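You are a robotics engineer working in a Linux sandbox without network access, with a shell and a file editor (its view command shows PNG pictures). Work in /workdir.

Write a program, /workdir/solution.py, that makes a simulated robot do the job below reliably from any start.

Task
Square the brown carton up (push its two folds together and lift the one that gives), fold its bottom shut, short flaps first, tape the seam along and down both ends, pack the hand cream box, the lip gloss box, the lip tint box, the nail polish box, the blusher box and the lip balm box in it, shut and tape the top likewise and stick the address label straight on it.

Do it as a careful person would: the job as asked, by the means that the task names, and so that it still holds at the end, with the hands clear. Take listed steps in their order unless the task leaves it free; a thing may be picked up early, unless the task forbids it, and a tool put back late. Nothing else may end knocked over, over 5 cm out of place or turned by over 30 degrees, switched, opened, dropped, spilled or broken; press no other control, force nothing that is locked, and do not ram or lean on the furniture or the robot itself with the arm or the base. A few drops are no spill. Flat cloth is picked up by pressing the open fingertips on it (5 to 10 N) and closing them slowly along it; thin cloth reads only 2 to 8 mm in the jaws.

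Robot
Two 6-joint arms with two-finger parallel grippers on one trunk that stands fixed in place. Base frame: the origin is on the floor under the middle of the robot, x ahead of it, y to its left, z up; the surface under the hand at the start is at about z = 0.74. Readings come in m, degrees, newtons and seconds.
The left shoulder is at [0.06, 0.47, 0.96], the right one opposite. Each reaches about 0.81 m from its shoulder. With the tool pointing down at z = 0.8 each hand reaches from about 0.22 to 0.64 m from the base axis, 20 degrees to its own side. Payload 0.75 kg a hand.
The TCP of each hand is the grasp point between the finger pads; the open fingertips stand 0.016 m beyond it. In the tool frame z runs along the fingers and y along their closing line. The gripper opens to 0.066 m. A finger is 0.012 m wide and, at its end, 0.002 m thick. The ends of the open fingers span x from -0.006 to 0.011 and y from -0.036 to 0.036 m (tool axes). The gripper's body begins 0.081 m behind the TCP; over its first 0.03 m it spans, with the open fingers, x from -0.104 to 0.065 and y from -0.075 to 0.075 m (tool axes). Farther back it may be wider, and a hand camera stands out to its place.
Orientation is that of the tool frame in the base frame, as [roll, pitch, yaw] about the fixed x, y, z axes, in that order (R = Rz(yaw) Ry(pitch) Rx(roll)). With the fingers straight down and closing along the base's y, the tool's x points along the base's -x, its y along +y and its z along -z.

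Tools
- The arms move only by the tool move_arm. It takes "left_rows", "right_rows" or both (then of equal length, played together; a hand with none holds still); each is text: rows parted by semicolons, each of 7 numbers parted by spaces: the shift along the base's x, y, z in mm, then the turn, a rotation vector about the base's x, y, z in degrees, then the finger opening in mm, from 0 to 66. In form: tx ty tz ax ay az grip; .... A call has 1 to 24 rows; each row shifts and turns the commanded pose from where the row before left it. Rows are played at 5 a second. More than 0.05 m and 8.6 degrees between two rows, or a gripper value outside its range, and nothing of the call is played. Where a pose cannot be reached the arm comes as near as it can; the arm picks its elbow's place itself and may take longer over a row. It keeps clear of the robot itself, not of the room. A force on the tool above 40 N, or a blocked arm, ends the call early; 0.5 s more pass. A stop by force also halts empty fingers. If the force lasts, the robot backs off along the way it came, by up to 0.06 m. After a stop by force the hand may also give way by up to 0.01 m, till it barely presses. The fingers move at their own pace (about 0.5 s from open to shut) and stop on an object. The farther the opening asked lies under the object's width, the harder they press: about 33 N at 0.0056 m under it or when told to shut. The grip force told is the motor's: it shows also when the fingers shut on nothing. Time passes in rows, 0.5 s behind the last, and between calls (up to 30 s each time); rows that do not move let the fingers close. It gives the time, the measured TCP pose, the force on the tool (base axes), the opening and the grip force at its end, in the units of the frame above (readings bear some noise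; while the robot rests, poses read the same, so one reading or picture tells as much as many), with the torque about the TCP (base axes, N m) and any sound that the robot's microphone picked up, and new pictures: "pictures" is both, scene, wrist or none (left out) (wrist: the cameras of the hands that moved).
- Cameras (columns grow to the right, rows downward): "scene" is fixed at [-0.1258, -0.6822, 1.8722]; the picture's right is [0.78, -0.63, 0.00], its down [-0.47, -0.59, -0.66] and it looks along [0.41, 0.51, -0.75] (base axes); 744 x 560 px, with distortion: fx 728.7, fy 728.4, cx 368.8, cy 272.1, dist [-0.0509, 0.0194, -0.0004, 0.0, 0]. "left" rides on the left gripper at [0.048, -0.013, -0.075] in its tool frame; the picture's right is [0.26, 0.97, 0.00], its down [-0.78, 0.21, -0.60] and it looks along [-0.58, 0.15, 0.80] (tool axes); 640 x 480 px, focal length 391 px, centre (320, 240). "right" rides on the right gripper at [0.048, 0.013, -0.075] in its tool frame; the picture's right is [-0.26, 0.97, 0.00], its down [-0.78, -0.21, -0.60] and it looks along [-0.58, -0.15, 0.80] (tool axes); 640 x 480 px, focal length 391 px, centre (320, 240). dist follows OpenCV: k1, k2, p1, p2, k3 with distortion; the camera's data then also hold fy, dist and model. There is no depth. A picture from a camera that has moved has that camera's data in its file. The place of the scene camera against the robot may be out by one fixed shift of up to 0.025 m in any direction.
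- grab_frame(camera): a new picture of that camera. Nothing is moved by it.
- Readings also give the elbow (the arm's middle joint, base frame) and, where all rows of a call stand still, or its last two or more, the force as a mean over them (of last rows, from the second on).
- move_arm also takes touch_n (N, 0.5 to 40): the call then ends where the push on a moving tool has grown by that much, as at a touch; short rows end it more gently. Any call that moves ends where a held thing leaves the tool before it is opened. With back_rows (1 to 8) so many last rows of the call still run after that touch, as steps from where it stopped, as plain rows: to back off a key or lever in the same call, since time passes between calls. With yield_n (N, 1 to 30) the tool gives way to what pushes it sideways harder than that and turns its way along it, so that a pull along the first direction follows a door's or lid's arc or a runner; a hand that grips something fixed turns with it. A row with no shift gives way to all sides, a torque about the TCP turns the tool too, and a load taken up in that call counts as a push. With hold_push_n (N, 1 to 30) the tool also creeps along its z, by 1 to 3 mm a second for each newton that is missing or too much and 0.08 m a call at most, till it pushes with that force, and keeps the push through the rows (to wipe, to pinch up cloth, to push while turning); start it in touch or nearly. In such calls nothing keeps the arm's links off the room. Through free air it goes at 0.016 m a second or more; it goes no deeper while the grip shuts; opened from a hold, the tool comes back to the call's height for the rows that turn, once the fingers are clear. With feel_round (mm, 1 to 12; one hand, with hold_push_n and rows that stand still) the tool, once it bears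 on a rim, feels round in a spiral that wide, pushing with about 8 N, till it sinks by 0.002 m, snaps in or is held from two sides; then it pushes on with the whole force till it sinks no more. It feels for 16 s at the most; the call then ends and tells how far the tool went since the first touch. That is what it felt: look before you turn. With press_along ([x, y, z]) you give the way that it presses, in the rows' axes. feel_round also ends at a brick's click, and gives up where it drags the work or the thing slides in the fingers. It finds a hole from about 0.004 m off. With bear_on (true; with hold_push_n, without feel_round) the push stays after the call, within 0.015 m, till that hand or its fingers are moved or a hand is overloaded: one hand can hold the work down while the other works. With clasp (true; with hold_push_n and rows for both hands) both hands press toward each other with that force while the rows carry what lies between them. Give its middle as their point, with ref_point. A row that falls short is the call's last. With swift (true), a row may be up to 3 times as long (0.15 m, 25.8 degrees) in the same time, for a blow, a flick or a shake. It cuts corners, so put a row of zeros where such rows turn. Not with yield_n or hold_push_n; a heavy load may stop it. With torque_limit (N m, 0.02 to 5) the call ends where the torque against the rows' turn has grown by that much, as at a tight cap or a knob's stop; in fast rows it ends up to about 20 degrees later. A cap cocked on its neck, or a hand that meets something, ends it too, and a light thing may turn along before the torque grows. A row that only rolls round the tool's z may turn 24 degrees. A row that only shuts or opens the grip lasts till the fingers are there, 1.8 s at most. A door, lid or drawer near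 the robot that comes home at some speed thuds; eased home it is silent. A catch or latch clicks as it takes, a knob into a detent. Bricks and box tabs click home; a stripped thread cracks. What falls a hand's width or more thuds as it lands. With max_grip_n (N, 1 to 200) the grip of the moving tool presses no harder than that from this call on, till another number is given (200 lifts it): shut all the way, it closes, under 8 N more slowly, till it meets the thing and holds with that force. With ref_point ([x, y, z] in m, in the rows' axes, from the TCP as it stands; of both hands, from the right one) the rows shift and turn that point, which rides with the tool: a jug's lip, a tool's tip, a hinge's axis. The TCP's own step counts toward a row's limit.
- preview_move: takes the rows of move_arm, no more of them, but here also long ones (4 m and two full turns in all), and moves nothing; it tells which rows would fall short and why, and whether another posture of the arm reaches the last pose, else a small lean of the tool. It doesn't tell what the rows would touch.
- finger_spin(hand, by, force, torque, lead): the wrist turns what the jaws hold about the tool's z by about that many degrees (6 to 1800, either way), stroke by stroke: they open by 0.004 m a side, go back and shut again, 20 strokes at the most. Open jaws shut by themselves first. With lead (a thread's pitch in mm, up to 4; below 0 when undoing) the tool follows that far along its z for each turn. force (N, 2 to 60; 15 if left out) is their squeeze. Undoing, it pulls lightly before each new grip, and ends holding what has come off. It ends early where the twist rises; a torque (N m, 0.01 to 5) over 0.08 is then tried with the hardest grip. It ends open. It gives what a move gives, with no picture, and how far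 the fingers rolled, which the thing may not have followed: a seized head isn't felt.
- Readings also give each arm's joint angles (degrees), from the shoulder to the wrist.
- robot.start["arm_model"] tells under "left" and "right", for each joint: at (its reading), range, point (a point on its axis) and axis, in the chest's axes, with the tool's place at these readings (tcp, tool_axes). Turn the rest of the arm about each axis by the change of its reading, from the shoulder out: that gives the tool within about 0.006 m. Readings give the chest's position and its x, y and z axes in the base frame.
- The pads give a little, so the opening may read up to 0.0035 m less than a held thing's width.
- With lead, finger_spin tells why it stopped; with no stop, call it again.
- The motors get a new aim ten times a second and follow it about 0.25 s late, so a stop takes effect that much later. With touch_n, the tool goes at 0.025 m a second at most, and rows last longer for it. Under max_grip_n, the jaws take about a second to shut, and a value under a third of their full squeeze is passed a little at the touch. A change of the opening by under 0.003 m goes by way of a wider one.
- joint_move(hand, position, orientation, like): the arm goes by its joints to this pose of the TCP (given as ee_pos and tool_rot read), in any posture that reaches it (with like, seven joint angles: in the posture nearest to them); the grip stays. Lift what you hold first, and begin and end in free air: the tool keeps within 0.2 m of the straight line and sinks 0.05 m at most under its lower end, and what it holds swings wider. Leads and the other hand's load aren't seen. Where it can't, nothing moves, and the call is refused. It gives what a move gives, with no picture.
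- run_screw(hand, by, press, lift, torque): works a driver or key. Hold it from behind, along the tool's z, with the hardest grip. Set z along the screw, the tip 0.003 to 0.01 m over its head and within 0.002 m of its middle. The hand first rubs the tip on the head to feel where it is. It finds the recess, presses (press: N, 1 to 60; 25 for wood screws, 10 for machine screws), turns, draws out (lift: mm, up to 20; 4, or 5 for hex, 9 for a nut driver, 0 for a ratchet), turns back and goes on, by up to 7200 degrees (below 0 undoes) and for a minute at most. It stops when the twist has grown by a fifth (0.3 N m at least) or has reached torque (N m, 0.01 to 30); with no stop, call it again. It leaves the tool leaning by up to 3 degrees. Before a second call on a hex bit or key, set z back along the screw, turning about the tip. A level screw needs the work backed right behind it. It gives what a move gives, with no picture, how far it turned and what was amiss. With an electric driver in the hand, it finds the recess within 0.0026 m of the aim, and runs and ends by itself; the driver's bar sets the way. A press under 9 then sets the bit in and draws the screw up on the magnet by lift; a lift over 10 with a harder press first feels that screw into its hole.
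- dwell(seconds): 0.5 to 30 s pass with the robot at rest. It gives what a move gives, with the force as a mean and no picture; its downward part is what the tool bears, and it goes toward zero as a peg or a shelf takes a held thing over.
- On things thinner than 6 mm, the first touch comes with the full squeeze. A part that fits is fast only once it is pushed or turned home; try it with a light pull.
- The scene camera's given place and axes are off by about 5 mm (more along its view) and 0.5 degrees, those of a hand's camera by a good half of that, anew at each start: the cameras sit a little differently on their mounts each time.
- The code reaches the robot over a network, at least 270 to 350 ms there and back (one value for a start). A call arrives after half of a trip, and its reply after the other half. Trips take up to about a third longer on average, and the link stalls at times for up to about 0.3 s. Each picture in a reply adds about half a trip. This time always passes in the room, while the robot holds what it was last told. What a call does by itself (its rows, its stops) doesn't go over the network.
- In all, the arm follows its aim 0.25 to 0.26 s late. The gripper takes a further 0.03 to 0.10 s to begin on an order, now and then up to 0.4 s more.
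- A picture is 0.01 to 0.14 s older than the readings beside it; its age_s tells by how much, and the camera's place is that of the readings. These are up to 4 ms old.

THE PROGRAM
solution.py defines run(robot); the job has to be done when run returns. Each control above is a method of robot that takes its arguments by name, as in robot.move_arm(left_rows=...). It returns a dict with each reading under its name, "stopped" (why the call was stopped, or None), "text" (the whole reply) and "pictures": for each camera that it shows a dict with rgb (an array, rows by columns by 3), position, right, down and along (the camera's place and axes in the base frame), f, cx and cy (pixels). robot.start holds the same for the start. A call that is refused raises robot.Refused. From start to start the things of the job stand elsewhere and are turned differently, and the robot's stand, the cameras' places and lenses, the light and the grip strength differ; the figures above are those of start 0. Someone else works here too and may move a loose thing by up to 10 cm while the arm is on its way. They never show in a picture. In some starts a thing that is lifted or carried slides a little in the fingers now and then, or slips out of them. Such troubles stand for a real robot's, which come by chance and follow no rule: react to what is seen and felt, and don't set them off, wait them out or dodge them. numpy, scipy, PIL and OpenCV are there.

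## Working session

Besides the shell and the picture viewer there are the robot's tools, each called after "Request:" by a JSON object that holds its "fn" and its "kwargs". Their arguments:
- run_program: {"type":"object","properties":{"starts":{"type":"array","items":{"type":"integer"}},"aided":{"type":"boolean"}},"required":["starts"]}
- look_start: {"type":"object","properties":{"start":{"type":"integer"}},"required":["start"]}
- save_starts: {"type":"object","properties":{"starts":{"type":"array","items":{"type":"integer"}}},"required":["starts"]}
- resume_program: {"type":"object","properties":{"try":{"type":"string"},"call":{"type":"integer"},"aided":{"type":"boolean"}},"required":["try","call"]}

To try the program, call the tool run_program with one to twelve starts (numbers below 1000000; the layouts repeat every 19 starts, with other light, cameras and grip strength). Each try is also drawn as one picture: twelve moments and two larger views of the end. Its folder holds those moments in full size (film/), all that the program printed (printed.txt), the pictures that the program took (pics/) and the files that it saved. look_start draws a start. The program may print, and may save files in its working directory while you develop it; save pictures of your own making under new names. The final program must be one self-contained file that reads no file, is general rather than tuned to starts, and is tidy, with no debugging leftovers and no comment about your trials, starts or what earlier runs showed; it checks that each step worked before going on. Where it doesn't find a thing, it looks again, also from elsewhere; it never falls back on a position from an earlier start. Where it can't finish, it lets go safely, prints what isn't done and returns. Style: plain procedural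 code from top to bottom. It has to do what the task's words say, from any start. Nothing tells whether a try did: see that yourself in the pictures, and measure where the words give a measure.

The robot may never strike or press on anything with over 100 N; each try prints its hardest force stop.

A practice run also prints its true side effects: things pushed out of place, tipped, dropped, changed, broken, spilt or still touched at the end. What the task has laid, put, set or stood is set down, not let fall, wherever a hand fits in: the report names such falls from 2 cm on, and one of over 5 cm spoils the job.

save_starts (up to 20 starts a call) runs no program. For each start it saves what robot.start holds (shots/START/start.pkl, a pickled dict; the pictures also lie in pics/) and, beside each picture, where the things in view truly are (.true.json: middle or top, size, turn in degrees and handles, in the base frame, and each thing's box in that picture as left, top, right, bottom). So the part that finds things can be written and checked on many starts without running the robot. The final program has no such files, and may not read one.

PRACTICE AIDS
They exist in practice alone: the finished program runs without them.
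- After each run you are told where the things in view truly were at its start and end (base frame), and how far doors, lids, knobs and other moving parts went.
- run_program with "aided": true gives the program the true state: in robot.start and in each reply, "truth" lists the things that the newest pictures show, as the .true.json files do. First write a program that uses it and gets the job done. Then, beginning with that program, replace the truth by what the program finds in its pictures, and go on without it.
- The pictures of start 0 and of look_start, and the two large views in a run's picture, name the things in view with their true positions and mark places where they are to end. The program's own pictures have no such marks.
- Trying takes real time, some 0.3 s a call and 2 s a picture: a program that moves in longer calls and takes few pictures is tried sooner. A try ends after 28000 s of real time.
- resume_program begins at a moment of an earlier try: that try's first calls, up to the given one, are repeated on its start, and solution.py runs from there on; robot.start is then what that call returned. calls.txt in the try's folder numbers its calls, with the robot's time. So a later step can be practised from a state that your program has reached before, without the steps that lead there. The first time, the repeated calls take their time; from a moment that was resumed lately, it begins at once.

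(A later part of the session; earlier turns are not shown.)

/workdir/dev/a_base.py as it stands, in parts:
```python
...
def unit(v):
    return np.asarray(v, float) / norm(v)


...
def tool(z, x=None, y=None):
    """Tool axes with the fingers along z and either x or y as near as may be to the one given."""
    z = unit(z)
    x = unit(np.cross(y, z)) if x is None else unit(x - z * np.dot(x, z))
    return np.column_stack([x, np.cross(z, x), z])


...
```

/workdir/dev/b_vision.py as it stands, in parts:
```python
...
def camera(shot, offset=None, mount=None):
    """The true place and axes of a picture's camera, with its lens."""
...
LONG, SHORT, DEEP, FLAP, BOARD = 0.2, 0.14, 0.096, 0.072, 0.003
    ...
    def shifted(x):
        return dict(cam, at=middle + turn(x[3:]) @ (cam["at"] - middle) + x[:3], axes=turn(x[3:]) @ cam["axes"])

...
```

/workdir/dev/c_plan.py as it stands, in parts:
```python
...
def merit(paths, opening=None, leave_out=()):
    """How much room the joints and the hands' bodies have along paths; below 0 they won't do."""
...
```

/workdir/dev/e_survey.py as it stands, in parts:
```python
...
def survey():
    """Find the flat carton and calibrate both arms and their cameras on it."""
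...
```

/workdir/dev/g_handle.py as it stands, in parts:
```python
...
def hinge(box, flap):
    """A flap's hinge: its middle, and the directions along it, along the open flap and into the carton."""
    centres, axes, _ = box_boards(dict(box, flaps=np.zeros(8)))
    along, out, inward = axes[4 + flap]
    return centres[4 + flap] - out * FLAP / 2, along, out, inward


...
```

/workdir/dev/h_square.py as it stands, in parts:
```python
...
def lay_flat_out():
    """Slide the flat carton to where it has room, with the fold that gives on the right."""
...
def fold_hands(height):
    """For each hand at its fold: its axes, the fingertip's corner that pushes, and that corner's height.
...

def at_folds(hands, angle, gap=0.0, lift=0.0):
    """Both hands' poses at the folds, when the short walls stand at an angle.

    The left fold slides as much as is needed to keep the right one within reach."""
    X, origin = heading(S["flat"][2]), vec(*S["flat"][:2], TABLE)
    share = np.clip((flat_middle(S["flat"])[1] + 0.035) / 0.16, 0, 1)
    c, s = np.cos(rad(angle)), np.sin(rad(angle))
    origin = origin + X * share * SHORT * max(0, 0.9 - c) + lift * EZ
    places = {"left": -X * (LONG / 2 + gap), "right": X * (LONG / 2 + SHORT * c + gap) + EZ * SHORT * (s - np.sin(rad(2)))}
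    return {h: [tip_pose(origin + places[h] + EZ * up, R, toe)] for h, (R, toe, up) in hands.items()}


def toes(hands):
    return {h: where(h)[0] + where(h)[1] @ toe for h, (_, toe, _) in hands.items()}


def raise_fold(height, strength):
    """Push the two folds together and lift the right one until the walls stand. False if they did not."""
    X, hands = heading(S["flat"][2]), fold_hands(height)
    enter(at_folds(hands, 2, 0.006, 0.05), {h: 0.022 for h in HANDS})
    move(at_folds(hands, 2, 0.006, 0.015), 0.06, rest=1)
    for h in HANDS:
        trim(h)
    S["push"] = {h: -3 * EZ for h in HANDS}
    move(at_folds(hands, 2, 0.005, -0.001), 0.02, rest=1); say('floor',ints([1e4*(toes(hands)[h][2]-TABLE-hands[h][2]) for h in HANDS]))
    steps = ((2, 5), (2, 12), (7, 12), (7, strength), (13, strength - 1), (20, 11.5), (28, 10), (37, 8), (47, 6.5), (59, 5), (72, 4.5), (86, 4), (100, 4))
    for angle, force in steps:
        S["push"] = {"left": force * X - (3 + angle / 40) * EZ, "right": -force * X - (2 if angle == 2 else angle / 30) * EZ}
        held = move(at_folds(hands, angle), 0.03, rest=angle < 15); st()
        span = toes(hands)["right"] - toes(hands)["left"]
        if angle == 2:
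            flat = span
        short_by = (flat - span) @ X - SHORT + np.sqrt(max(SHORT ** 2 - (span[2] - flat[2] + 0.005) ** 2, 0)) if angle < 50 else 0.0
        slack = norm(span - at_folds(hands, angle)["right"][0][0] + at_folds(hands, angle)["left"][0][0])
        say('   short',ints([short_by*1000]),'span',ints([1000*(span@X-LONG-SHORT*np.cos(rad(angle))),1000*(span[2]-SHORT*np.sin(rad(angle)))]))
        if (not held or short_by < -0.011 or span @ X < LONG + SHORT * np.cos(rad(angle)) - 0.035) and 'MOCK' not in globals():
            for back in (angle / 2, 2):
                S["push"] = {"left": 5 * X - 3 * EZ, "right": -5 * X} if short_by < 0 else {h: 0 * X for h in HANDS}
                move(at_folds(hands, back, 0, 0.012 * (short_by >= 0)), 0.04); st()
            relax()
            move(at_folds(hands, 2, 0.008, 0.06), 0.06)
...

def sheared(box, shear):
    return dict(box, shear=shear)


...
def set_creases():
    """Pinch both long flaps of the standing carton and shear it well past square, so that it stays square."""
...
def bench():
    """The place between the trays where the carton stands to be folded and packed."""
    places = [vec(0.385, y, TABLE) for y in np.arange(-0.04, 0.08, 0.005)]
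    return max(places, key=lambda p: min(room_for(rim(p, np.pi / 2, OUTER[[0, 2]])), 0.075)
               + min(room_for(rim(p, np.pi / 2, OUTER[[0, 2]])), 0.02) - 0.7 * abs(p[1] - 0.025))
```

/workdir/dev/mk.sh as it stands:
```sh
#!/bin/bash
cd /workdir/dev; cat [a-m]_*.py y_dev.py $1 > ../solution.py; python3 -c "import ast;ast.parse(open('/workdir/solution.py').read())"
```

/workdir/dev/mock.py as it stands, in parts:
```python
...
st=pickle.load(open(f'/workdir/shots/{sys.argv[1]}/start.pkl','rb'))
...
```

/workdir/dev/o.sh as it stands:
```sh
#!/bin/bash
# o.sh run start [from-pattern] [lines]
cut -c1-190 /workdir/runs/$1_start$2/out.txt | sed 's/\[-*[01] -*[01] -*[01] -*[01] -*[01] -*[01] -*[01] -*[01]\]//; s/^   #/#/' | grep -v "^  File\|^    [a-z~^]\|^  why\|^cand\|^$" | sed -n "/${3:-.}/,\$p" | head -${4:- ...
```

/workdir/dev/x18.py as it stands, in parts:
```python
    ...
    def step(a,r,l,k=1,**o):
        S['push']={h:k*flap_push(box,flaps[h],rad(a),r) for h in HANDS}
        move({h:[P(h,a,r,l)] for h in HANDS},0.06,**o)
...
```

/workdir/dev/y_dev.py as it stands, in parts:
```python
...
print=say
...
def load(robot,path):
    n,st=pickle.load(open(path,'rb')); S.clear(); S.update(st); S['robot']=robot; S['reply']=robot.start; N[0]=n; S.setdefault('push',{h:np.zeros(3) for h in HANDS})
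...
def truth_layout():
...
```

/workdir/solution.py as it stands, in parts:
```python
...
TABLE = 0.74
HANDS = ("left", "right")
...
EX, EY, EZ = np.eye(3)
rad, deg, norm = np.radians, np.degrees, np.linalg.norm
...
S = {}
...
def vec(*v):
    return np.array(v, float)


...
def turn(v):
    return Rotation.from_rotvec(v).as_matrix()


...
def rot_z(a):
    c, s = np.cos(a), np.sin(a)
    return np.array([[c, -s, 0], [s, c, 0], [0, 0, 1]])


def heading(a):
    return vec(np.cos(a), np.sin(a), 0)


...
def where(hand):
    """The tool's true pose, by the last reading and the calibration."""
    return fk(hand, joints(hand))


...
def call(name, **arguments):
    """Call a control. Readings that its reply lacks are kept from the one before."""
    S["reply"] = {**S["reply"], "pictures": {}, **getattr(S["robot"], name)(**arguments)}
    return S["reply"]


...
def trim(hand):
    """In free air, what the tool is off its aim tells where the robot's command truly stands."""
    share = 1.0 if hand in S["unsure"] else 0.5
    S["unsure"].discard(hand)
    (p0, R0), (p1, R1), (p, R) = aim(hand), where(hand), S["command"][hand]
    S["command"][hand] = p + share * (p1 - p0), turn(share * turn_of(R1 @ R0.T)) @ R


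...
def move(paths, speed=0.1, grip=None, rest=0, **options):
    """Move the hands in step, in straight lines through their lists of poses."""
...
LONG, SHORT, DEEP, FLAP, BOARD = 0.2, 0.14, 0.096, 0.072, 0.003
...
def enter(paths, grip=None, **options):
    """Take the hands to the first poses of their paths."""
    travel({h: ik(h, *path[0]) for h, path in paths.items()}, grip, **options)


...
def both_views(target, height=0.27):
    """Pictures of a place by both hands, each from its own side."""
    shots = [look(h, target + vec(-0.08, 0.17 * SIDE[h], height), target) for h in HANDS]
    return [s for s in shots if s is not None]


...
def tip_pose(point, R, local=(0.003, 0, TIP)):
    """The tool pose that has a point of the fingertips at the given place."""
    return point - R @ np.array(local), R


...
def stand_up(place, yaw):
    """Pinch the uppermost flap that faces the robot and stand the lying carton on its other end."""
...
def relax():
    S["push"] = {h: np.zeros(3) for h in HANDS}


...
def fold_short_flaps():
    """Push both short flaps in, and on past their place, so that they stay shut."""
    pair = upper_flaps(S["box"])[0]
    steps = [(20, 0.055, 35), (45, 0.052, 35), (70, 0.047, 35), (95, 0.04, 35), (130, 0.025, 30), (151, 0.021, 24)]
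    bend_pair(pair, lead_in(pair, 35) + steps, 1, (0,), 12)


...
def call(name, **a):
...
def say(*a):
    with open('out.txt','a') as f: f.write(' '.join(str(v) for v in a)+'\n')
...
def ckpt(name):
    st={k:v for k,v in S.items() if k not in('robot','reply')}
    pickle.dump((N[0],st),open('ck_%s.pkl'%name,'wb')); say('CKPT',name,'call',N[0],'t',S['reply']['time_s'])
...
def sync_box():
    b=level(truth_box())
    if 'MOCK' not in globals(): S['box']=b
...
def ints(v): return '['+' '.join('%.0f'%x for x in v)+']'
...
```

```bash
cd /workdir/dev; for s in 4 6 12; do echo == $s; ./o.sh 051 $s 'CKPT laid' | awk '/short/{printf "%s\n",$0;next} /^#/{printf "%s ",$0; if(0)print "";next}{print}' | sed 's/ Yz-*0//; s/  */ /g' | cut -c1-150 | grep "sh[3-8][0-9] .*short"; python3 - <<EOF
import pickle,numpy as np
L=pickle.load(open('/workdir/runs/051_start$s/log.pkl','rb'))
for e in L:
    if 28<=e['n']<=36: r=e['r']; print(e['n'],r['left_ft_force'],r['left_torque'],r['right_ft_force'],np.delete(r['left_joint angles'],2))
EOF
done
```

```text
== 4
#33 l[1 8 0] r[-5 3 -4] box [392 50 784] X-82/-0 sh35 short [-2] span [4 -5]
#34 l[0 0 0] r[0 0 0] box [393 51 790] X-81/3 sh34 short [-10] span [18 -9]
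28 [-7.8, 19.4, 10.9] [0.12, 0.1, 0.06] [4.2, -11.1, -7.3] [ 34.2  27.5 118.9  24.4  26.9 111.7]
29 [-9.5, 23.5, 12.4] [0.09, -0.19, 0.0] [4.2, -13.7, -6.8] [ 34.2  27.5 118.8  24.5  26.9 111.3]
30 [-5.4, 18.1, 10.6] [0.14, 0.07, -0.22] [1.5, -13.6, -7.8] [ 34.2  27.6 118.8  24.6  26.9 110.6]
31 [-6.2, 18.2, 13.9] [0.2, -0.01, -0.14] [1.5, -12.2, -6.9] [ 34.2  27.6 118.8  24.9  26.9 110.5]
32 [-7.5, 17.4, 11.4] [0.11, -0.04, 0.09] [0.6, -11.8, -5.2] [ 34.3  27.6 118.7  24.7  26.8 111.2]
33 [-14.6, 23.9, 18.2] [0.14, -0.42, 0.21] [0.9, -6.3, -5.6] [ 34.3  27.7 118.6  24.4  26.9 111.6]
34 [-1.2, 1.1, 6.7] [-0.01, -0.32, 0.16] [2.5, 0.8, 4.0] [ 34.5  27.8 117.9  23.   28.  114.3]
35 [8.3, 0.2, -5.5] [0.19, 0.22, -0.04] [2.7, -4.9, 7.9] [ 34.3  27.7 118.8  25.6  26.  110.4]
36 [5.9, 2.3, -6.1] [0.16, 0.2, 0.04] [3.4, -5.8, 4.9] [ 34.1  27.6 118.9  25.6  25.9 110.1]
== 6
#33 l[2 7 -0] r[-4 1 -3] box [394 100 784] X-90/0 sh35 short [-3] span [6 -4]
#34 l[5 11 -0] r[-5 2 -4] box [395 97 793] X-91/-0 sh44 short [-4] span [9 -4]
#35 l[8 18 0] r[-5 2 -5] box [397 93 801] X-91/0 sh53 short [0] span [16 -6]
#36 l[0 0 0] r[0 0 0] box [401 87 807] X-92/0 Yz-1 sh61 short [0] span [27 -6]
28 [-7.5, 14.2, 7.2] [0.11, -0.34, 0.02] [2.8, -8.7, -8.1] [ 23.1  27.9 117.9  27.8  32.2  90.9]
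29 [-3.9, 17.1, 8.5] [0.23, 0.02, -0.1] [1.9, -14.0, -7.5] [ 23.1  28.  117.9  28.   32.2  90.5]
30 [-4.4, 17.7, 7.7] [-0.01, 0.03, 0.1] [0.6, -14.7, -6.9] [ 23.2  28.  117.8  27.5  32.2  91.1]
31 [-1.2, 12.6, 6.9] [-0.03, 0.25, 0.06] [0.5, -14.0, -6.3] [ 23.2  28.  117.8  28.1  32.1  90.7]
32 [-6.3, 14.4, 6.8] [0.03, -0.06, 0.16] [-0.2, -13.6, -4.5] [ 23.2  28.  117.8  27.9  32.1  91. ]
33 [-9.0, 17.5, 14.1] [0.11, 0.22, -0.05] [1.3, -6.5, -3.9] [ 23.6  28.2 117.3  27.2  32.2  91.8]
34 [-9.6, 20.1, 15.7] [0.3, -0.38, 0.22] [-0.5, -4.1, -5.3] [ 24.6  29.  115.7  26.4  32.8  95.3]
35 [-9.6, 23.8, 21.6] [0.44, -0.23, 0.05] [-0.2, -3.6, -6.3] [ 26.2  29.8 113.8  25.2  33.   98.9]
36 [-0.6, -0.1, -0.8] [0.04, -0.2, -0.02] [4.6, 3.9, 1.8] [ 28.1  30.9 111.5  24.3  33.5 101.6]
== 12
#33 l[3 9 0] r[-6 6 -3] box [431 78 784] X-91/-0 sh35 short [-2] span [2 -4]
#34 l[4 18 0] r[-5 5 -4] box [432 80 793] X-92/3 sh36 short [-11] span [13 -5]
28 [-4.4, 15.8, 8.5] [0.22, 0.15, -0.27] [5.2, -7.2, -8.5] [ 25.5  32.8 107.7  21.4  33.   98.7]
29 [-2.7, 20.3, 10.2] [0.18, 0.26, -0.23] [7.8, -7.3, -9.0] [ 25.6  32.8 107.6  21.4  33.   98.7]
30 [-3.4, 17.9, 9.8] [0.27, 0.2, -0.34] [0.1, -12.8, -7.5] [ 25.7  32.9 107.6  21.5  32.9  98.4]
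31 [-6.6, 15.6, 6.5] [-0.01, -0.35, 0.0] [1.3, -11.0, -7.2] [ 25.7  32.9 107.6  21.5  33.   98.6]
32 [-10.6, 17.5, 11.3] [0.03, -0.17, 0.06] [0.7, -8.3, -4.9] [ 25.8  32.9 107.5  21.1  33.   99.1]
33 [-11.0, 17.8, 11.8] [0.11, -0.34, 0.14] [0.2, -4.3, -5.6] [ 25.9  33.2 106.9  20.8  33.6 100.4]
34 [-17.2, 23.4, 19.6] [0.15, -0.33, 0.2] [1.7, -3.7, -6.4] [ 26.1  33.6 105.9  19.6  34.6 103.2]
35 [10.3, 0.7, -1.8] [0.17, 0.18, -0.17] [0.3, -4.3, 6.4] [ 25.9  33.  107.3  21.1  33.2  99.3]
36 [7.5, 1.1, -1.3] [0.14, 0.07, -0.15] [1.6, -3.0, 4.2] [ 25.9  32.9 107.4  21.2  33.2  99.2]
```

```bash
cd /workdir/dev
python3 - <<'EOF'
s=open('h_square.py').read()
a=s.index('def at_folds'); b=s.index('def sheared')
new='''def at_folds(hands, angle, gap=0.0, lift=0.0):
    """Both hands' poses at the folds, when the short walls stand at an angle. They lean back as it grows."""
    X, origin = heading(S["flat"][2]), vec(*S["flat"][:2], TABLE + lift)
    c, s = np.cos(rad(angle)), np.sin(rad(angle))
    places = {"left": -X * (LONG / 2 + gap + BOARD * s), "right": X * (LONG / 2 + SHORT * c + gap) + EZ * SHORT * (s - np.sin(rad(2)))}
    leans = {"left": rad(angle - 2) / 9, "right": -rad(angle - 2) / 4}
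    return {h: [tip_pose(origin + places[h] + EZ * up, turn(np.cross(X, EZ) * leans[h]) @ R, toe)]
            for h, (R, toe, up) in hands.items()}


def toes(hands):
    return {h: where(h)[0] + where(h)[1] @ toe for h, (_, toe, _) in hands.items()}


def raise_fold(height, strength, first=2):
    """Push the two folds together and lift the right one until the walls stand. False if they did not."""
    X, hands = heading(S["flat"][2]), fold_hands(height)
    enter(at_folds(hands, first, 0.006, 0.05), {h: 0.022 for h in HANDS})
    move(at_folds(hands, first, 0.006, 0.015), 0.06, rest=1)
    for h in HANDS:
        trim(h)
    S["push"] = {"left": -3 * EZ, "right": -3 * EZ * (first < 4)}
    move(at_folds(hands, first, 0.005, -0.001), 0.02, rest=1); say('floor',ints([1e4*(toes(hands)[h][2]-TABLE-hands[h][2]) for h in HANDS]))
    steps = [(7, 12), (7, strength), (13, strength - 1), (20, 11.5), (28, 10), (37, 8), (47, 6.5), (58, 5.5), (68, 5), (79, 5)]
    steps = [(first, 5), (first, min(12, 12.5 - first / 5))] + [step for step in steps if step[0] > first]
    for angle, force in steps:
        S["push"] = {"left": force * X - 3 * EZ, "right": -force * X - (2 if angle < 4 else angle / 30) * EZ}
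        held = move(at_folds(hands, angle), 0.03, rest=angle < 15); st()
        span = toes(hands)["right"] - toes(hands)["left"]
        excess = norm(span - X * (LONG + BOARD * np.sin(rad(angle)))) - SHORT
        say('   short',ints([excess*1000]),'span',ints([1000*(span@X-LONG-SHORT*np.cos(rad(angle))),1000*(span[2]-SHORT*np.sin(rad(angle)))]),ints(S['reply']['left_ft_force']))
        if not (held and -0.02 < excess < 0.011) and 'MOCK' not in globals():
            if excess > 0:
                S["push"] = {"left": 5 * X - 3 * EZ, "right": -5 * X}
                move(at_folds(hands, first), 0.04); st()
            relax()
            move(at_folds(hands, first, 0.008, 0.07), 0.06)
            return False
    call("dwell", seconds=6); st()
    for angle in (66, 53, 40):
        share = (angle - 33) / 46
        S["push"] = {"left": 4 * share * X - 2 * EZ, "right": -4 * share * X - 2 * share * EZ}
        move(at_folds(hands, angle), 0.05); st()
    left = toes(hands)["left"]
    relax()
    move(at_folds(hands, 33, 0.008, 0.003), 0.05); st()
    move(at_folds(hands, 33, 0.02, 0.05), 0.08); st()
    up = X * np.cos(rad(35)) + EZ * np.sin(rad(35))
    S["box"] = dict(at=vec(*left[:2], TABLE + BOARD) + X * (LONG / 2 + BOARD) + up * SHORT / 2,
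                    R=rot_z(S["flat"][2]), shear=rad(35), flaps=np.zeros(8))
    return True


'''
open('h_square.py','w').write(s[:a]+new+s[b:])
EOF
cat > x35.py <<'EOF'
RESUME=('051_start6','laid')
def views():
    both_views(S['box']['at'],0.25); sync_box()
def main():
    ok=raise_fold(0.0073,15); say('raised',ok,ok and S['box']['at'])
    views(); ckpt('raised')
    stand_up(bench(),rad(90)); views(); ckpt('stood')
    set_creases(); views(); ckpt('square')
    fold_short_flaps(); views(); ckpt('short')
EOF
./mk.sh x35.py;  timeout 100 python3 mock.py | cut -c1-200 | grep -v "^   #" | tail -32; cat > /tmp/b.py <<'EOF'
import numpy as np
G={}; exec(open('/workdir/solution.py').read(),G)
G['S']['flat']=np.array([0.43,-0.02,-np.pi/2]); H=G['fold_hands'](0.0073)
for a in (2,79): print({h:(v[0][0].round(3),v[0][1][:,2].round(2)) for h,v in G['at_folds'](H,a).items()})
EOF
python3 /tmp/b.py
```

```text
  why left [0.282 0.044 0.831] z [ 0.86  0.35 -0.38] (array([-84,  51,  80,  63,  87, 146]), 'gap -0.038')
  why left [0.324 0.026 0.949] z [ 0.76  0.35 -0.55] (array([-78,  40,  68,  55,  90, 173]), 'gap 0.103')
  why left [0.374 0.013 0.995] z [ 0.43  0.34 -0.84] None
  why left [0.427 0.    0.987] z [-0.    0.34 -0.94] None
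  why left [0.427 0.    0.969] z [-0.    0.34 -0.94] None
  why left [ 0.427 -0.015  1.011] z [-0.    0.34 -0.94] None
cand
  why left [0.25  0.024 0.846] z [ 0.86  0.35 -0.38] (array([-88,  52,  74,  60,  92, -32]), 'gap -0.023')
  why left [0.284 0.038 0.83 ] z [ 0.86  0.35 -0.38] (array([-84,  52,  78,  63,  87, -33]), 'gap -0.039')
  why left [0.325 0.021 0.948] z [ 0.76  0.35 -0.55] (array([-78,  42,  65,  55,  90,  -7]), 'gap 0.102')
  why left [0.375 0.008 0.993] z [ 0.43  0.34 -0.84] None
  why left [ 0.427 -0.006  0.985] z [-0.    0.34 -0.94] None
  why left [ 0.427 -0.006  0.967] z [-0.    0.34 -0.94] None
  why left [ 0.427 -0.021  1.009] z [-0.    0.34 -0.94] None
Traceback (most recent call last):
  File "/workdir/solution.py", line 1567, in run
    main()
    ~~~~^^
  File "/workdir/solution.py", line 1678, in main
    stand_up(bench(),rad(90)); views(); ckpt('stood')
    ~~~~~~~~^^^^^^^^^^^^^^^^^
  File "/workdir/solution.py", line 1059, in stand_up
    paths = best_of(candidates, 0.012, leave_out=("carton",))
  File "/workdir/solution.py", line 1621, in best_of
    try: return _best_of(candidates,enough,**o)
                ~~~~~~~~^^^^^^^^^^^^^^^^^^^^^^^
  File "/workdir/solution.py", line 735, in best_of
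    raise Unfinished("the hands have no room for their next move")
Unfinished: the hands have no room for their next move

CKPT end call 45 t 52.0

{'left': (array([0.43 , 0.093, 0.756]), array([ 0.  , -0.26, -0.97])), 'right': (array([ 0.417, -0.275,  0.758]), array([ 0.17,  0.21, -0.96]))}
{'left': (array([0.43 , 0.098, 0.754]), array([ 0.  , -0.4 , -0.92])), 'right': (array([ 0.417, -0.164,  0.886]), array([ 0.17,  0.51, -0.84]))}
```

```bash
cd /workdir/dev; cat > x36.py <<'EOF'
def main():
    survey(); truth_layout()
    globals()['see_flat']=lambda:0
    lay_flat_out(); raise_fold(0.0073,15)
    import copy
    for sh in (33,):
        up=heading(S['flat'][2])*np.cos(rad(sh))+EZ*np.sin(rad(sh))
        box=S['box']=dict(S['box'],shear=rad(sh),at=vec(*S['flat'][:2],TABLE+BOARD)+up*SHORT/2)
        flap = max(range(8), key=lambda k: hinge(box, k)[0][2] - hinge(box, k)[2][0])
        middle, along, out, inward = hinge(box, flap)
        o=[]
        for pitch in (24,32,40,48):
            for h in HANDS:
                best=(-9,)
                for skew in (0,20,-20,35,-35,48,-48):
                    for flip in (1,-1):
                        axis = unit(np.cross(out, EZ))
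                        R = tool(along * np.sin(rad(skew)) - out * np.cos(rad(skew)), y=flip * inward)
                        first=tip_pose(middle + out * (FLAP - 0.024), turn(axis * rad(pitch)) @ R)
                        best=max(best,(round(merit({h:[shifted(first, -0.04 * first[1][:, 2]), first]},leave_out=('carton',)),3),skew,flip))
                o.append('%d%s%s'%(pitch,h[0],tuple(map(float,best))))
        say('RES',S['start'],box['at'].round(3),bench().round(3),*o)
EOF
./mk.sh x36.py; for s in 0 4 6 8 13 16; do timeout 100 python3 mock.py $s | grep "RES\|Error\|Unfin" | sed 's/\.0,/,/g;s/\.0)/)/g'; done
```

```text
RES 0 [0.43  0.009 0.781] [0.385 0.025 0.74 ] 24l(-0.001, -48, 1) 24r(-0.022, 35, -1) 32l(-0.002, -48, 1) 32r(-0.012, 0, 1) 40l(0.001, -48, 1) 40r(-0, 20, -1) 48l(0.016, 0, -1) 48r(0.016, 0, 1)
RES 4 [0.388 0.049 0.781] [0.385 0.025 0.74 ] 24l(-0.039, 0, 1) 24r(-0.034, 35, 1) 32l(-0.022, 0, 1) 32r(-0.022, 0, 1) 40l(-0.005, 0, 1) 40r(-0.005, 0, 1) 48l(0.012, 0, -1) 48r(0.012, 0, 1)
RES 6 [0.39  0.109 0.781] [0.385 0.065 0.74 ] 24l(-0.039, 0, 1) 24r(-0.039, 0, 1) 32l(-0.022, 0, 1) 32r(-0.022, 0, 1) 40l(-0.005, 0, 1) 40r(-0.005, 0, 1) 48l(0.012, 0, 1) 48r(0.012, 0, 1)
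RES 8 [ 0.43  -0.087  0.781] [ 0.385 -0.04   0.74 ] 24l(-0.001, -48, 1) 24r(-0.001, -48, 1) 32l(-0.002, -48, 1) 32r(-0.002, -48, 1) 40l(0.002, -48, 1) 40r(0.002, -48, 1) 48l(0.014, -20, -1) 48r(0.016, 0, 1)
RES 13 [0.41  0.089 0.781] [0.385 0.055 0.74 ] 24l(-0.021, -48, 1) 24r(-0.021, 48, -1) 32l(-0.022, 0, 1) 32r(-0.022, 48, -1) 40l(-0.005, 0, 1) 40r(-0.005, 0, 1) 48l(0.012, 0, -1) 48r(0.012, 0, 1)
RES 16 [0.45  0.105 0.781] [0.385 0.075 0.74 ] 24l(-0.002, -35, 1) 24r(0.008, 48, 1) 32l(-0.001, -35, 1) 32r(0.004, 48, 1) 40l(0.012, 20, -1) 40r(0.012, 35, 1) 48l(0.028, 20, -1) 48r(0.029, 20, 1)
```

```bash
cd /workdir/dev; python3 - <<'EOF'
s=open('h_square.py').read()
a=s.index('def at_folds'); b=s.index('def sheared')
new='''def at_folds(hands, angle, gap=0.0, lift=0.0):
    """Both hands' poses at the folds, when the right wall stands at an angle. They lean back as it grows.

    For the last degrees the left fold is lifted, or its wall would meet the hand's camera."""
    X, origin = heading(S["flat"][2]), vec(*S["flat"][:2], TABLE + lift)
    c, s, rise = np.cos(rad(angle)), np.sin(rad(angle)), 0.002 * max(0, angle - 62)
    places = {"left": -X * (np.sqrt(LONG ** 2 - rise ** 2) - LONG / 2 + gap + BOARD * s) + rise * EZ,
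              "right": X * (LONG / 2 + SHORT * c + gap) + EZ * SHORT * (s - np.sin(rad(2)))}
    leans = {"left": rad(angle - 2) / 10 + 3.5 * rise, "right": -rad(angle - 2) / 4}
    return {h: [tip_pose(origin + places[h] + EZ * up, turn(np.cross(X, EZ) * leans[h]) @ R, toe)]
            for h, (R, toe, up) in hands.items()}


def toes(hands):
    return {h: where(h)[0] + where(h)[1] @ toe for h, (_, toe, _) in hands.items()}


def raise_fold(height, strength, first=2):
    """Push the two folds together and lift the right one until the walls stand. False if they did not."""
    X, hands = heading(S["flat"][2]), fold_hands(height)
    enter(at_folds(hands, first, 0.006, 0.05), {h: 0.022 for h in HANDS})
    move(at_folds(hands, first, 0.006, 0.015), 0.06, rest=1)
    for h in HANDS:
        trim(h)
    S["push"] = {"left": -3 * EZ, "right": -3 * EZ * (first < 4)}
    move(at_folds(hands, first, 0.005, -0.001), 0.02, rest=1); say('floor',ints([1e4*(toes(hands)[h][2]-TABLE-hands[h][2]) for h in HANDS]))
    steps = [(7, 12), (7, strength), (13, strength - 1), (20, 11.5), (28, 10), (37, 8), (49, 6.5), (62, 5.5), (70, 5.5), (78, 6), (86, 6)]
    steps = [(first, 5), (first, min(12, 12.5 - first / 5))] + [step for step in steps if step[0] > first]
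    for angle, force in steps:
        down = 2 if angle < 4 else angle / 30
        S["push"] = {"left": force * X + (down if angle > 62 else -3) * EZ, "right": -force * X - down * EZ}
        held = move(at_folds(hands, angle), 0.03, rest=angle < 15); st()
        span = toes(hands)["right"] - toes(hands)["left"]
        excess = norm(span - X * (LONG + BOARD * np.sin(rad(angle)))) - SHORT if angle <= 62 else 0.0
        say('   short',ints([excess*1000]),ints(S['reply']['left_ft_force']))
        if not (held and -0.02 < excess < 0.011) and 'MOCK' not in globals():
            if excess > 0:
                S["push"] = {"left": 5 * X - 3 * EZ, "right": -5 * X}
                move(at_folds(hands, first), 0.04); st()
            relax()
            move(at_folds(hands, first, 0.008, 0.07), 0.06)
            return False
    call("dwell", seconds=5); st()
    for angle, force in ((74, 4), (62, 2), (54, 1)):
        S["push"] = {"left": force * X, "right": -force * X - force / 2 * EZ}
        move(at_folds(hands, angle), 0.05); st()
    left = toes(hands)["left"]
    relax()
    move(at_folds(hands, 48, 0.008, 0.003), 0.05); st()
    move(at_folds(hands, 48, 0.02, 0.05), 0.08); st()
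    up = X * np.cos(rad(52)) + EZ * np.sin(rad(52))
    S["box"] = dict(at=vec(*left[:2], TABLE + BOARD) + X * (LONG / 2 + BOARD) + up * SHORT / 2,
                    R=rot_z(S["flat"][2]), shear=rad(52), flaps=np.zeros(8))
    return True


'''
open('h_square.py','w').write(s[:a]+new+s[b:])
EOF
./mk.sh x35.py;  timeout 100 python3 mock.py | cut -c1-200 | grep -v "^   #\|short" | tail -12
```

```text
floor [-25 -37]
raised True [0.3932 0.1181 0.7982]
CKPT raised call 46 t 50.9
CKPT stood call 57 t 76.6
CKPT square call 73 t 106.1
CKPT end call 86 t 140.3
```

Request:
{"fn": "resume_program", "kwargs": {"try": "051_start6", "call": 22, "aided": true}}

```text
start 6: the program ran to its end; ended at 252 s after 64 calls; force stops 0; side effects: none; picture: runs/052_start6/film.png
truly, at the start (base frame, m): brown carton middle [0.393, 0.153, 0.742], turned -88.0 degrees; hand cream box middle [0.533, 0.43, 0.762], turned -89.0 degrees; brown carton inside top [0.351, 0.152, 0.813], turned -88.0 degrees; lip gloss box middle [0.531, 0.505, 0.758], turned -89.0 degrees; lip tint box middle [0.394, 0.352, 0.759], turned -89.0 degrees; nail polish box middle [0.534, 0.355, 0.762], turned -89.0 degrees; blusher box middle [0.393, 0.427, 0.757], turned -89.0 degrees; lip balm box middle [0.391, 0.502, 0.758], turned -89.0 degrees; address label middle [0.393, -0.34, 0.82], turned -80.0 degrees; brown carton back bottom flap middle [0.314, 0.01, 0.751], turned to 0.0 degrees (shut 90.0, open 0.0); brown carton back wall middle [0.398, 0.013, 0.751], turned to 178.0 degrees (shut 90.0, open 0.0); brown carton front bottom flap middle [0.309, 0.15, 0.742], turned to 0.0 degrees (shut 90.0, open 0.0); brown carton left bottom flap middle [0.312, 0.181, 0.748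], turned to 0.0 degrees (shut 90.0, open 0.0); brown carton left wall middle [0.392, 0.183, 0.748], turned to 2.0 degrees (shut 90.0, open 0.0); brown carton back top flap middle [0.481, 0.016, 0.751], turned to 0.0 degrees (shut 90.0, open 0.0); white goods tray middle [0.463, 0.429, 0.746], turned -89.0 degrees
truly, at the end (base frame, m): brown carton middle [0.328, 0.074, 0.859], turned -90.0 degrees; hand cream box middle [0.533, 0.43, 0.762], turned -89.0 degrees; brown carton inside top [0.4, 0.074, 0.901], turned -90.0 degrees; lip gloss box middle [0.531, 0.505, 0.758], turned -89.0 degrees; lip tint box middle [0.394, 0.352, 0.759], turned -89.0 degrees; nail polish box middle [0.534, 0.355, 0.762], turned -89.0 degrees; blusher box middle [0.393, 0.427, 0.757], turned -89.0 degrees; lip balm box middle [0.391, 0.502, 0.758], turned -89.0 degrees; address label middle [0.393, -0.34, 0.82], turned -80.0 degrees; brown carton front bottom flap middle [0.328, 0.074, 0.943], turned to -0.1 degrees (shut 90.0, open 0.0); brown carton right bottom flap middle [0.399, 0.008, 0.908], turned to 82.9 degrees (shut 90.0, open 0.0); brown carton left bottom flap middle [0.4, 0.14, 0.904], turned to 88.8 degrees (shut 90.0, open 0.0); brown carton right wall middle [0.399, -0.028, 0.859], turned to 90.1 degrees (shut 90.0, open 0.0); brown carton left wall middle [0.4, 0.176, 0.859], turned to 90.1 degrees (shut 90.0, open 0.0); brown carton back bottom flap middle [0.474, 0.074, 0.943], turned to -3.1 degrees (shut 90.0, open 0.0); brown carton back wall middle [0.472, 0.074, 0.859], turned to 89.9 degrees (shut 90.0, open 0.0)
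truly, parts that move: brown carton back bottom flap turns from 90 (shut) to 0 (open) degrees: 0 at the start, -16.5 to 0.5 on the way, -3.1 at the end; brown carton back wall turns from 90 (shut) to 0 (open) degrees: 178 at the start, 45 to 178 on the way, 89.9 at the end; brown carton front bottom flap turns from 90 (shut) to 0 (open) degrees: 0 at the start, -0.9 to 4.1 on the way, -0.1 at the end; brown carton left bottom flap turns from 90 (shut) to 0 (open) degrees: 0 at the start, -0.8 to 146.7 on the way, 88.8 at the end; brown carton left wall turns from 90 (shut) to 0 (open) degrees: 2 at the start, 2 to 135 on the way, 90.1 at the end; brown carton back top flap turns from 90 (shut) to 0 (open) degrees: 0 at the start, -0.5 to 0 on the way, -0.5 at the end; brown carton front top flap turns from 90 (shut) to 0 (open) degrees: 0 at the start, 0 to 1.4 on the way, 1.4 at the end; brown carton left top flap turns from 90 (shut) to 0 (open) degrees: 0 at the start, -1.3 to 0.4 on the way, -1.3 at the end
```

```bash
cd /workdir/dev; cat > p.sh <<'EOF'
#!/bin/bash
./o.sh $1 $2 "${3:-.}" | awk '/short \[/{printf "%s\n",$0;next} /^#/{if(p)print ""; printf "%s ",$0; p=1;next}{if(p)print ""; p=0; print}' | grep -v '^$' | sed 's/ Yz-*0 / /; s/  */ /g' | cut -c1-170
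EOF
chmod +x p.sh; ./p.sh 052 6
```

```text
floor [-3 -2]
#26 l[-0 4 -0] r[-4 2 0] box [394 97 747] X-89/0 sh2 short [2] [-7 10 13]
#27 l[0 3 -0] r[-4 2 0] box [394 96 746] X-89/-0 sh2 short [1] [-8 18 9]
#28 l[1 1 0] r[-5 0 -7] box [394 95 749] X-90/1 sh2 short [0] [-4 15 8]
#29 l[1 0 0] r[-6 -0 -7] box [393 94 748] X-90/-0 sh4 short [-0] [-0 18 9]
#30 l[1 -0 0] r[-5 -2 -7] box [394 94 756] X-90/0 sh10 short [-0] [2 15 8]
#31 l[1 -1 0] r[-2 -2 -5] box [395 97 765] X-89/-0 sh18 short [-0] [4 10 10]
#32 l[1 -1 1] r[-1 -3 -4] box [396 100 774] X-89/-0 sh26 short [0] [4 11 10]
#33 l[1 -1 1] r[2 -3 -0] box [396 106 785] X-89/-0 sh36 short [0] [4 6 7]
#34 l[1 -2 1] r[2 -2 1] box [395 116 797] X-89/-0 sh49 short [0] [3 6 10]
#35 l[1 -2 1] r[-1 2 4] box [394 131 808] X-89/-1 sh65 short [0] [4 4 7]
#36 l[-2 -4 -2] r[-2 2 5] box [392 139 818] X-89/-4 sh77 short [0] [9 1 -11]
#37 l[-3 -7 -1] r[-6 6 6] box [389 148 829] X-90/-9 sh93 short [0] [9 0 -9]
#38 l[-4 -8 -1] r[-8 6 4] box [388 157 838] X-90/-14 sh107 short [0] [11 -0 -8]
#39 l[-5 -8 1] r[-8 7 4] box [387 157 839] X-90/-15 sh108 
#40 l[-3 -5 0] r[-8 8 6] box [387 147 813] X-90/0 sh81 
#41 l[-1 -0 1] r[-2 3 5] box [391 133 807] X-88/-0 sh65 
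#42 l[-0 -0 1] r[1 1 3] box [393 123 802] X-88/-0 sh56 
#43 l[-0 0 -2] r[0 -0 -3] box [393 117 797] X-88/0 sh50 
#44 l[-1 0 -2] r[-1 -1 -4] box [393 117 797] X-88/0 sh50 
raised True [0.3938 0.1196 0.7982]
#46 box [393 117 797] X-88/0 sh50 
CKPT raised call 46 t 157.7
#49 l[0 -2 1] r[-1 -0 2] box [383 136 792] X-89/0 Yz-19 sh10 [0 -0 -16 0 0 0 -0 0] 
#50 l[-2 -0 -6] r[-1 -1 2] box [398 92 850] X-89/0 Yz-31 sh50 [0 -0 -5 0 0 0 -0 0] 
#51 l[-1 1 -1] r[-1 -1 2] box [397 76 873] X-90/1 Yz-57 sh50 [0 -0 -5 0 0 0 -0 0] 
#52 l[0 2 2] r[-1 -1 2] box [404 70 865] X-91/1 Yz-83 sh37 [0 -0 -6 0 0 0 -0 0] 
#53 l[1 -0 11] r[-2 -1 2] box [402 70 860] X-91/0 Yz-88 sh36 
#57 box [406 71 859] X-91/0 Yz-90 sh36 [0 -0 -3 0 0 0 -0 0] 
CKPT stood call 57 t 184.5
#59 l[4 -4 19] r[7 -1 19] box [411 69 859] X-92/-0 Yz-90 sh39 [-1 4 -3 4 0 0 -0 0] 
#60 l[1 -2 5] r[-1 3 3] box [406 71 859] X-92/0 Yz-90 sh38 [-1 -1 -2 -1 0 0 -0 0] 
#61 l[-1 -2 0] r[-3 1 -0] box [405 69 860] X-90/0 Yz-89 sh55 [2 -1 -1 -1 0 0 -0 0] 
#62 l[-2 -0 0] r[-5 2 0] box [404 71 860] X-91/-0 Yz-89 sh76 [2 -1 -1 -1 0 0 -0 0] 
#63 l[-4 -1 0] r[-6 3 2] box [403 71 861] X-91/-0 Yz-88 sh97 [3 -1 -1 -1 0 0 -0 0] 
#64 l[-5 -2 1] r[-9 6 2] box [401 73 861] X-91/-0 Yz-88 sh119 [3 -1 -1 -1 0 0 -0 0] 
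#65 l[-5 -1 0] r[-3 1 2] box [404 71 861] X-90/0 Yz-88 sh135 [4 -1 -0 -1 0 0 -0 0] 
#66 l[-4 -1 -0] r[-2 1 2] box [405 71 861] X-90/-0 Yz-88 sh135 [4 -1 -0 -1 0 0 -0 0] 
#67 l[-4 -4 0] r[-9 7 -1] box [400 72 859] X-91/0 Yz-90 sh125 [2 -1 -0 -1 0 0 -0 0] 
#68 l[-3 -3 -0] r[-3 3 -2] box [403 70 859] X-91/0 Yz-90 sh106 
#69 l[-3 -5 5] r[-2 2 3] box [404 69 859] X-90/0 Yz-90 sh92 
#70 l[-3 -4 5] r[-1 -1 2] box [404 69 859] X-90/0 Yz-90 sh92 [-0 -1 -3 -1 0 0 -0 0] 
#71 l[-2 0 -1] r[-2 0 -7] box [404 69 859] X-90/0 Yz-90 sh92 [-0 -1 -3 -1 0 0 -0 0] 
#73 box [404 69 859] X-90/0 Yz-90 sh92 [-0 -1 -3 -1 0 0 -0 0] 
CKPT square call 73 t 217.3
#75 l[1 2 1] r[1 -1 5] box [404 69 859] X-90/-0 Yz-90 sh92 [-0 -1 -3 -1 0 0 -0 -1] 
#76 l[-1 1 -1] r[-0 -2 1] box [404 69 859] X-90/-0 Yz-90 sh92 [-0 2 -3 2 0 0 -0 -1] 
#77 l[1 4 -0] r[2 -4 2] box [405 69 859] X-90/0 Yz-90 sh92 [-0 19 -3 19 0 0 -0 -1] 
#78 l[1 2 1] r[3 -4 4] box [406 69 859] X-90/0 Yz-90 sh92 [-0 42 -3 45 0 0 -0 -1] 
#79 l[2 5 1] r[3 -4 3] box [406 69 859] X-90/-0 Yz-90 sh92 [-0 67 -3 69 0 0 -0 -1] 
#80 l[0 -2 3] r[1 1 8] box [404 69 859] X-90/-0 Yz-90 sh92 [-0 86 -3 92 0 0 -0 -1] 
#81 l[2 1 2] r[3 -1 4] box [404 69 859] X-90/-0 Yz-90 sh91 [-0 124 -3 129 0 0 -0 -1] 
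#82 l[1 -1 1] r[4 -1 9] box [404 69 859] X-90/-0 Yz-90 sh91 [-0 135 -3 146 0 0 -0 -1] 
#83 box [404 69 859] X-90/0 Yz-90 sh91 [-0 138 -3 147 0 0 -0 -1] 
#84 box [404 72 859] X-90/0 Yz-90 sh90 [-0 83 -3 89 0 0 -0 -1] 
#86 box [404 72 859] X-90/0 Yz-90 sh90 [-0 83 -3 89 0 0 -0 -1] 
CKPT short call 86 t 251.8
CKPT end call 86 t 251.8
```

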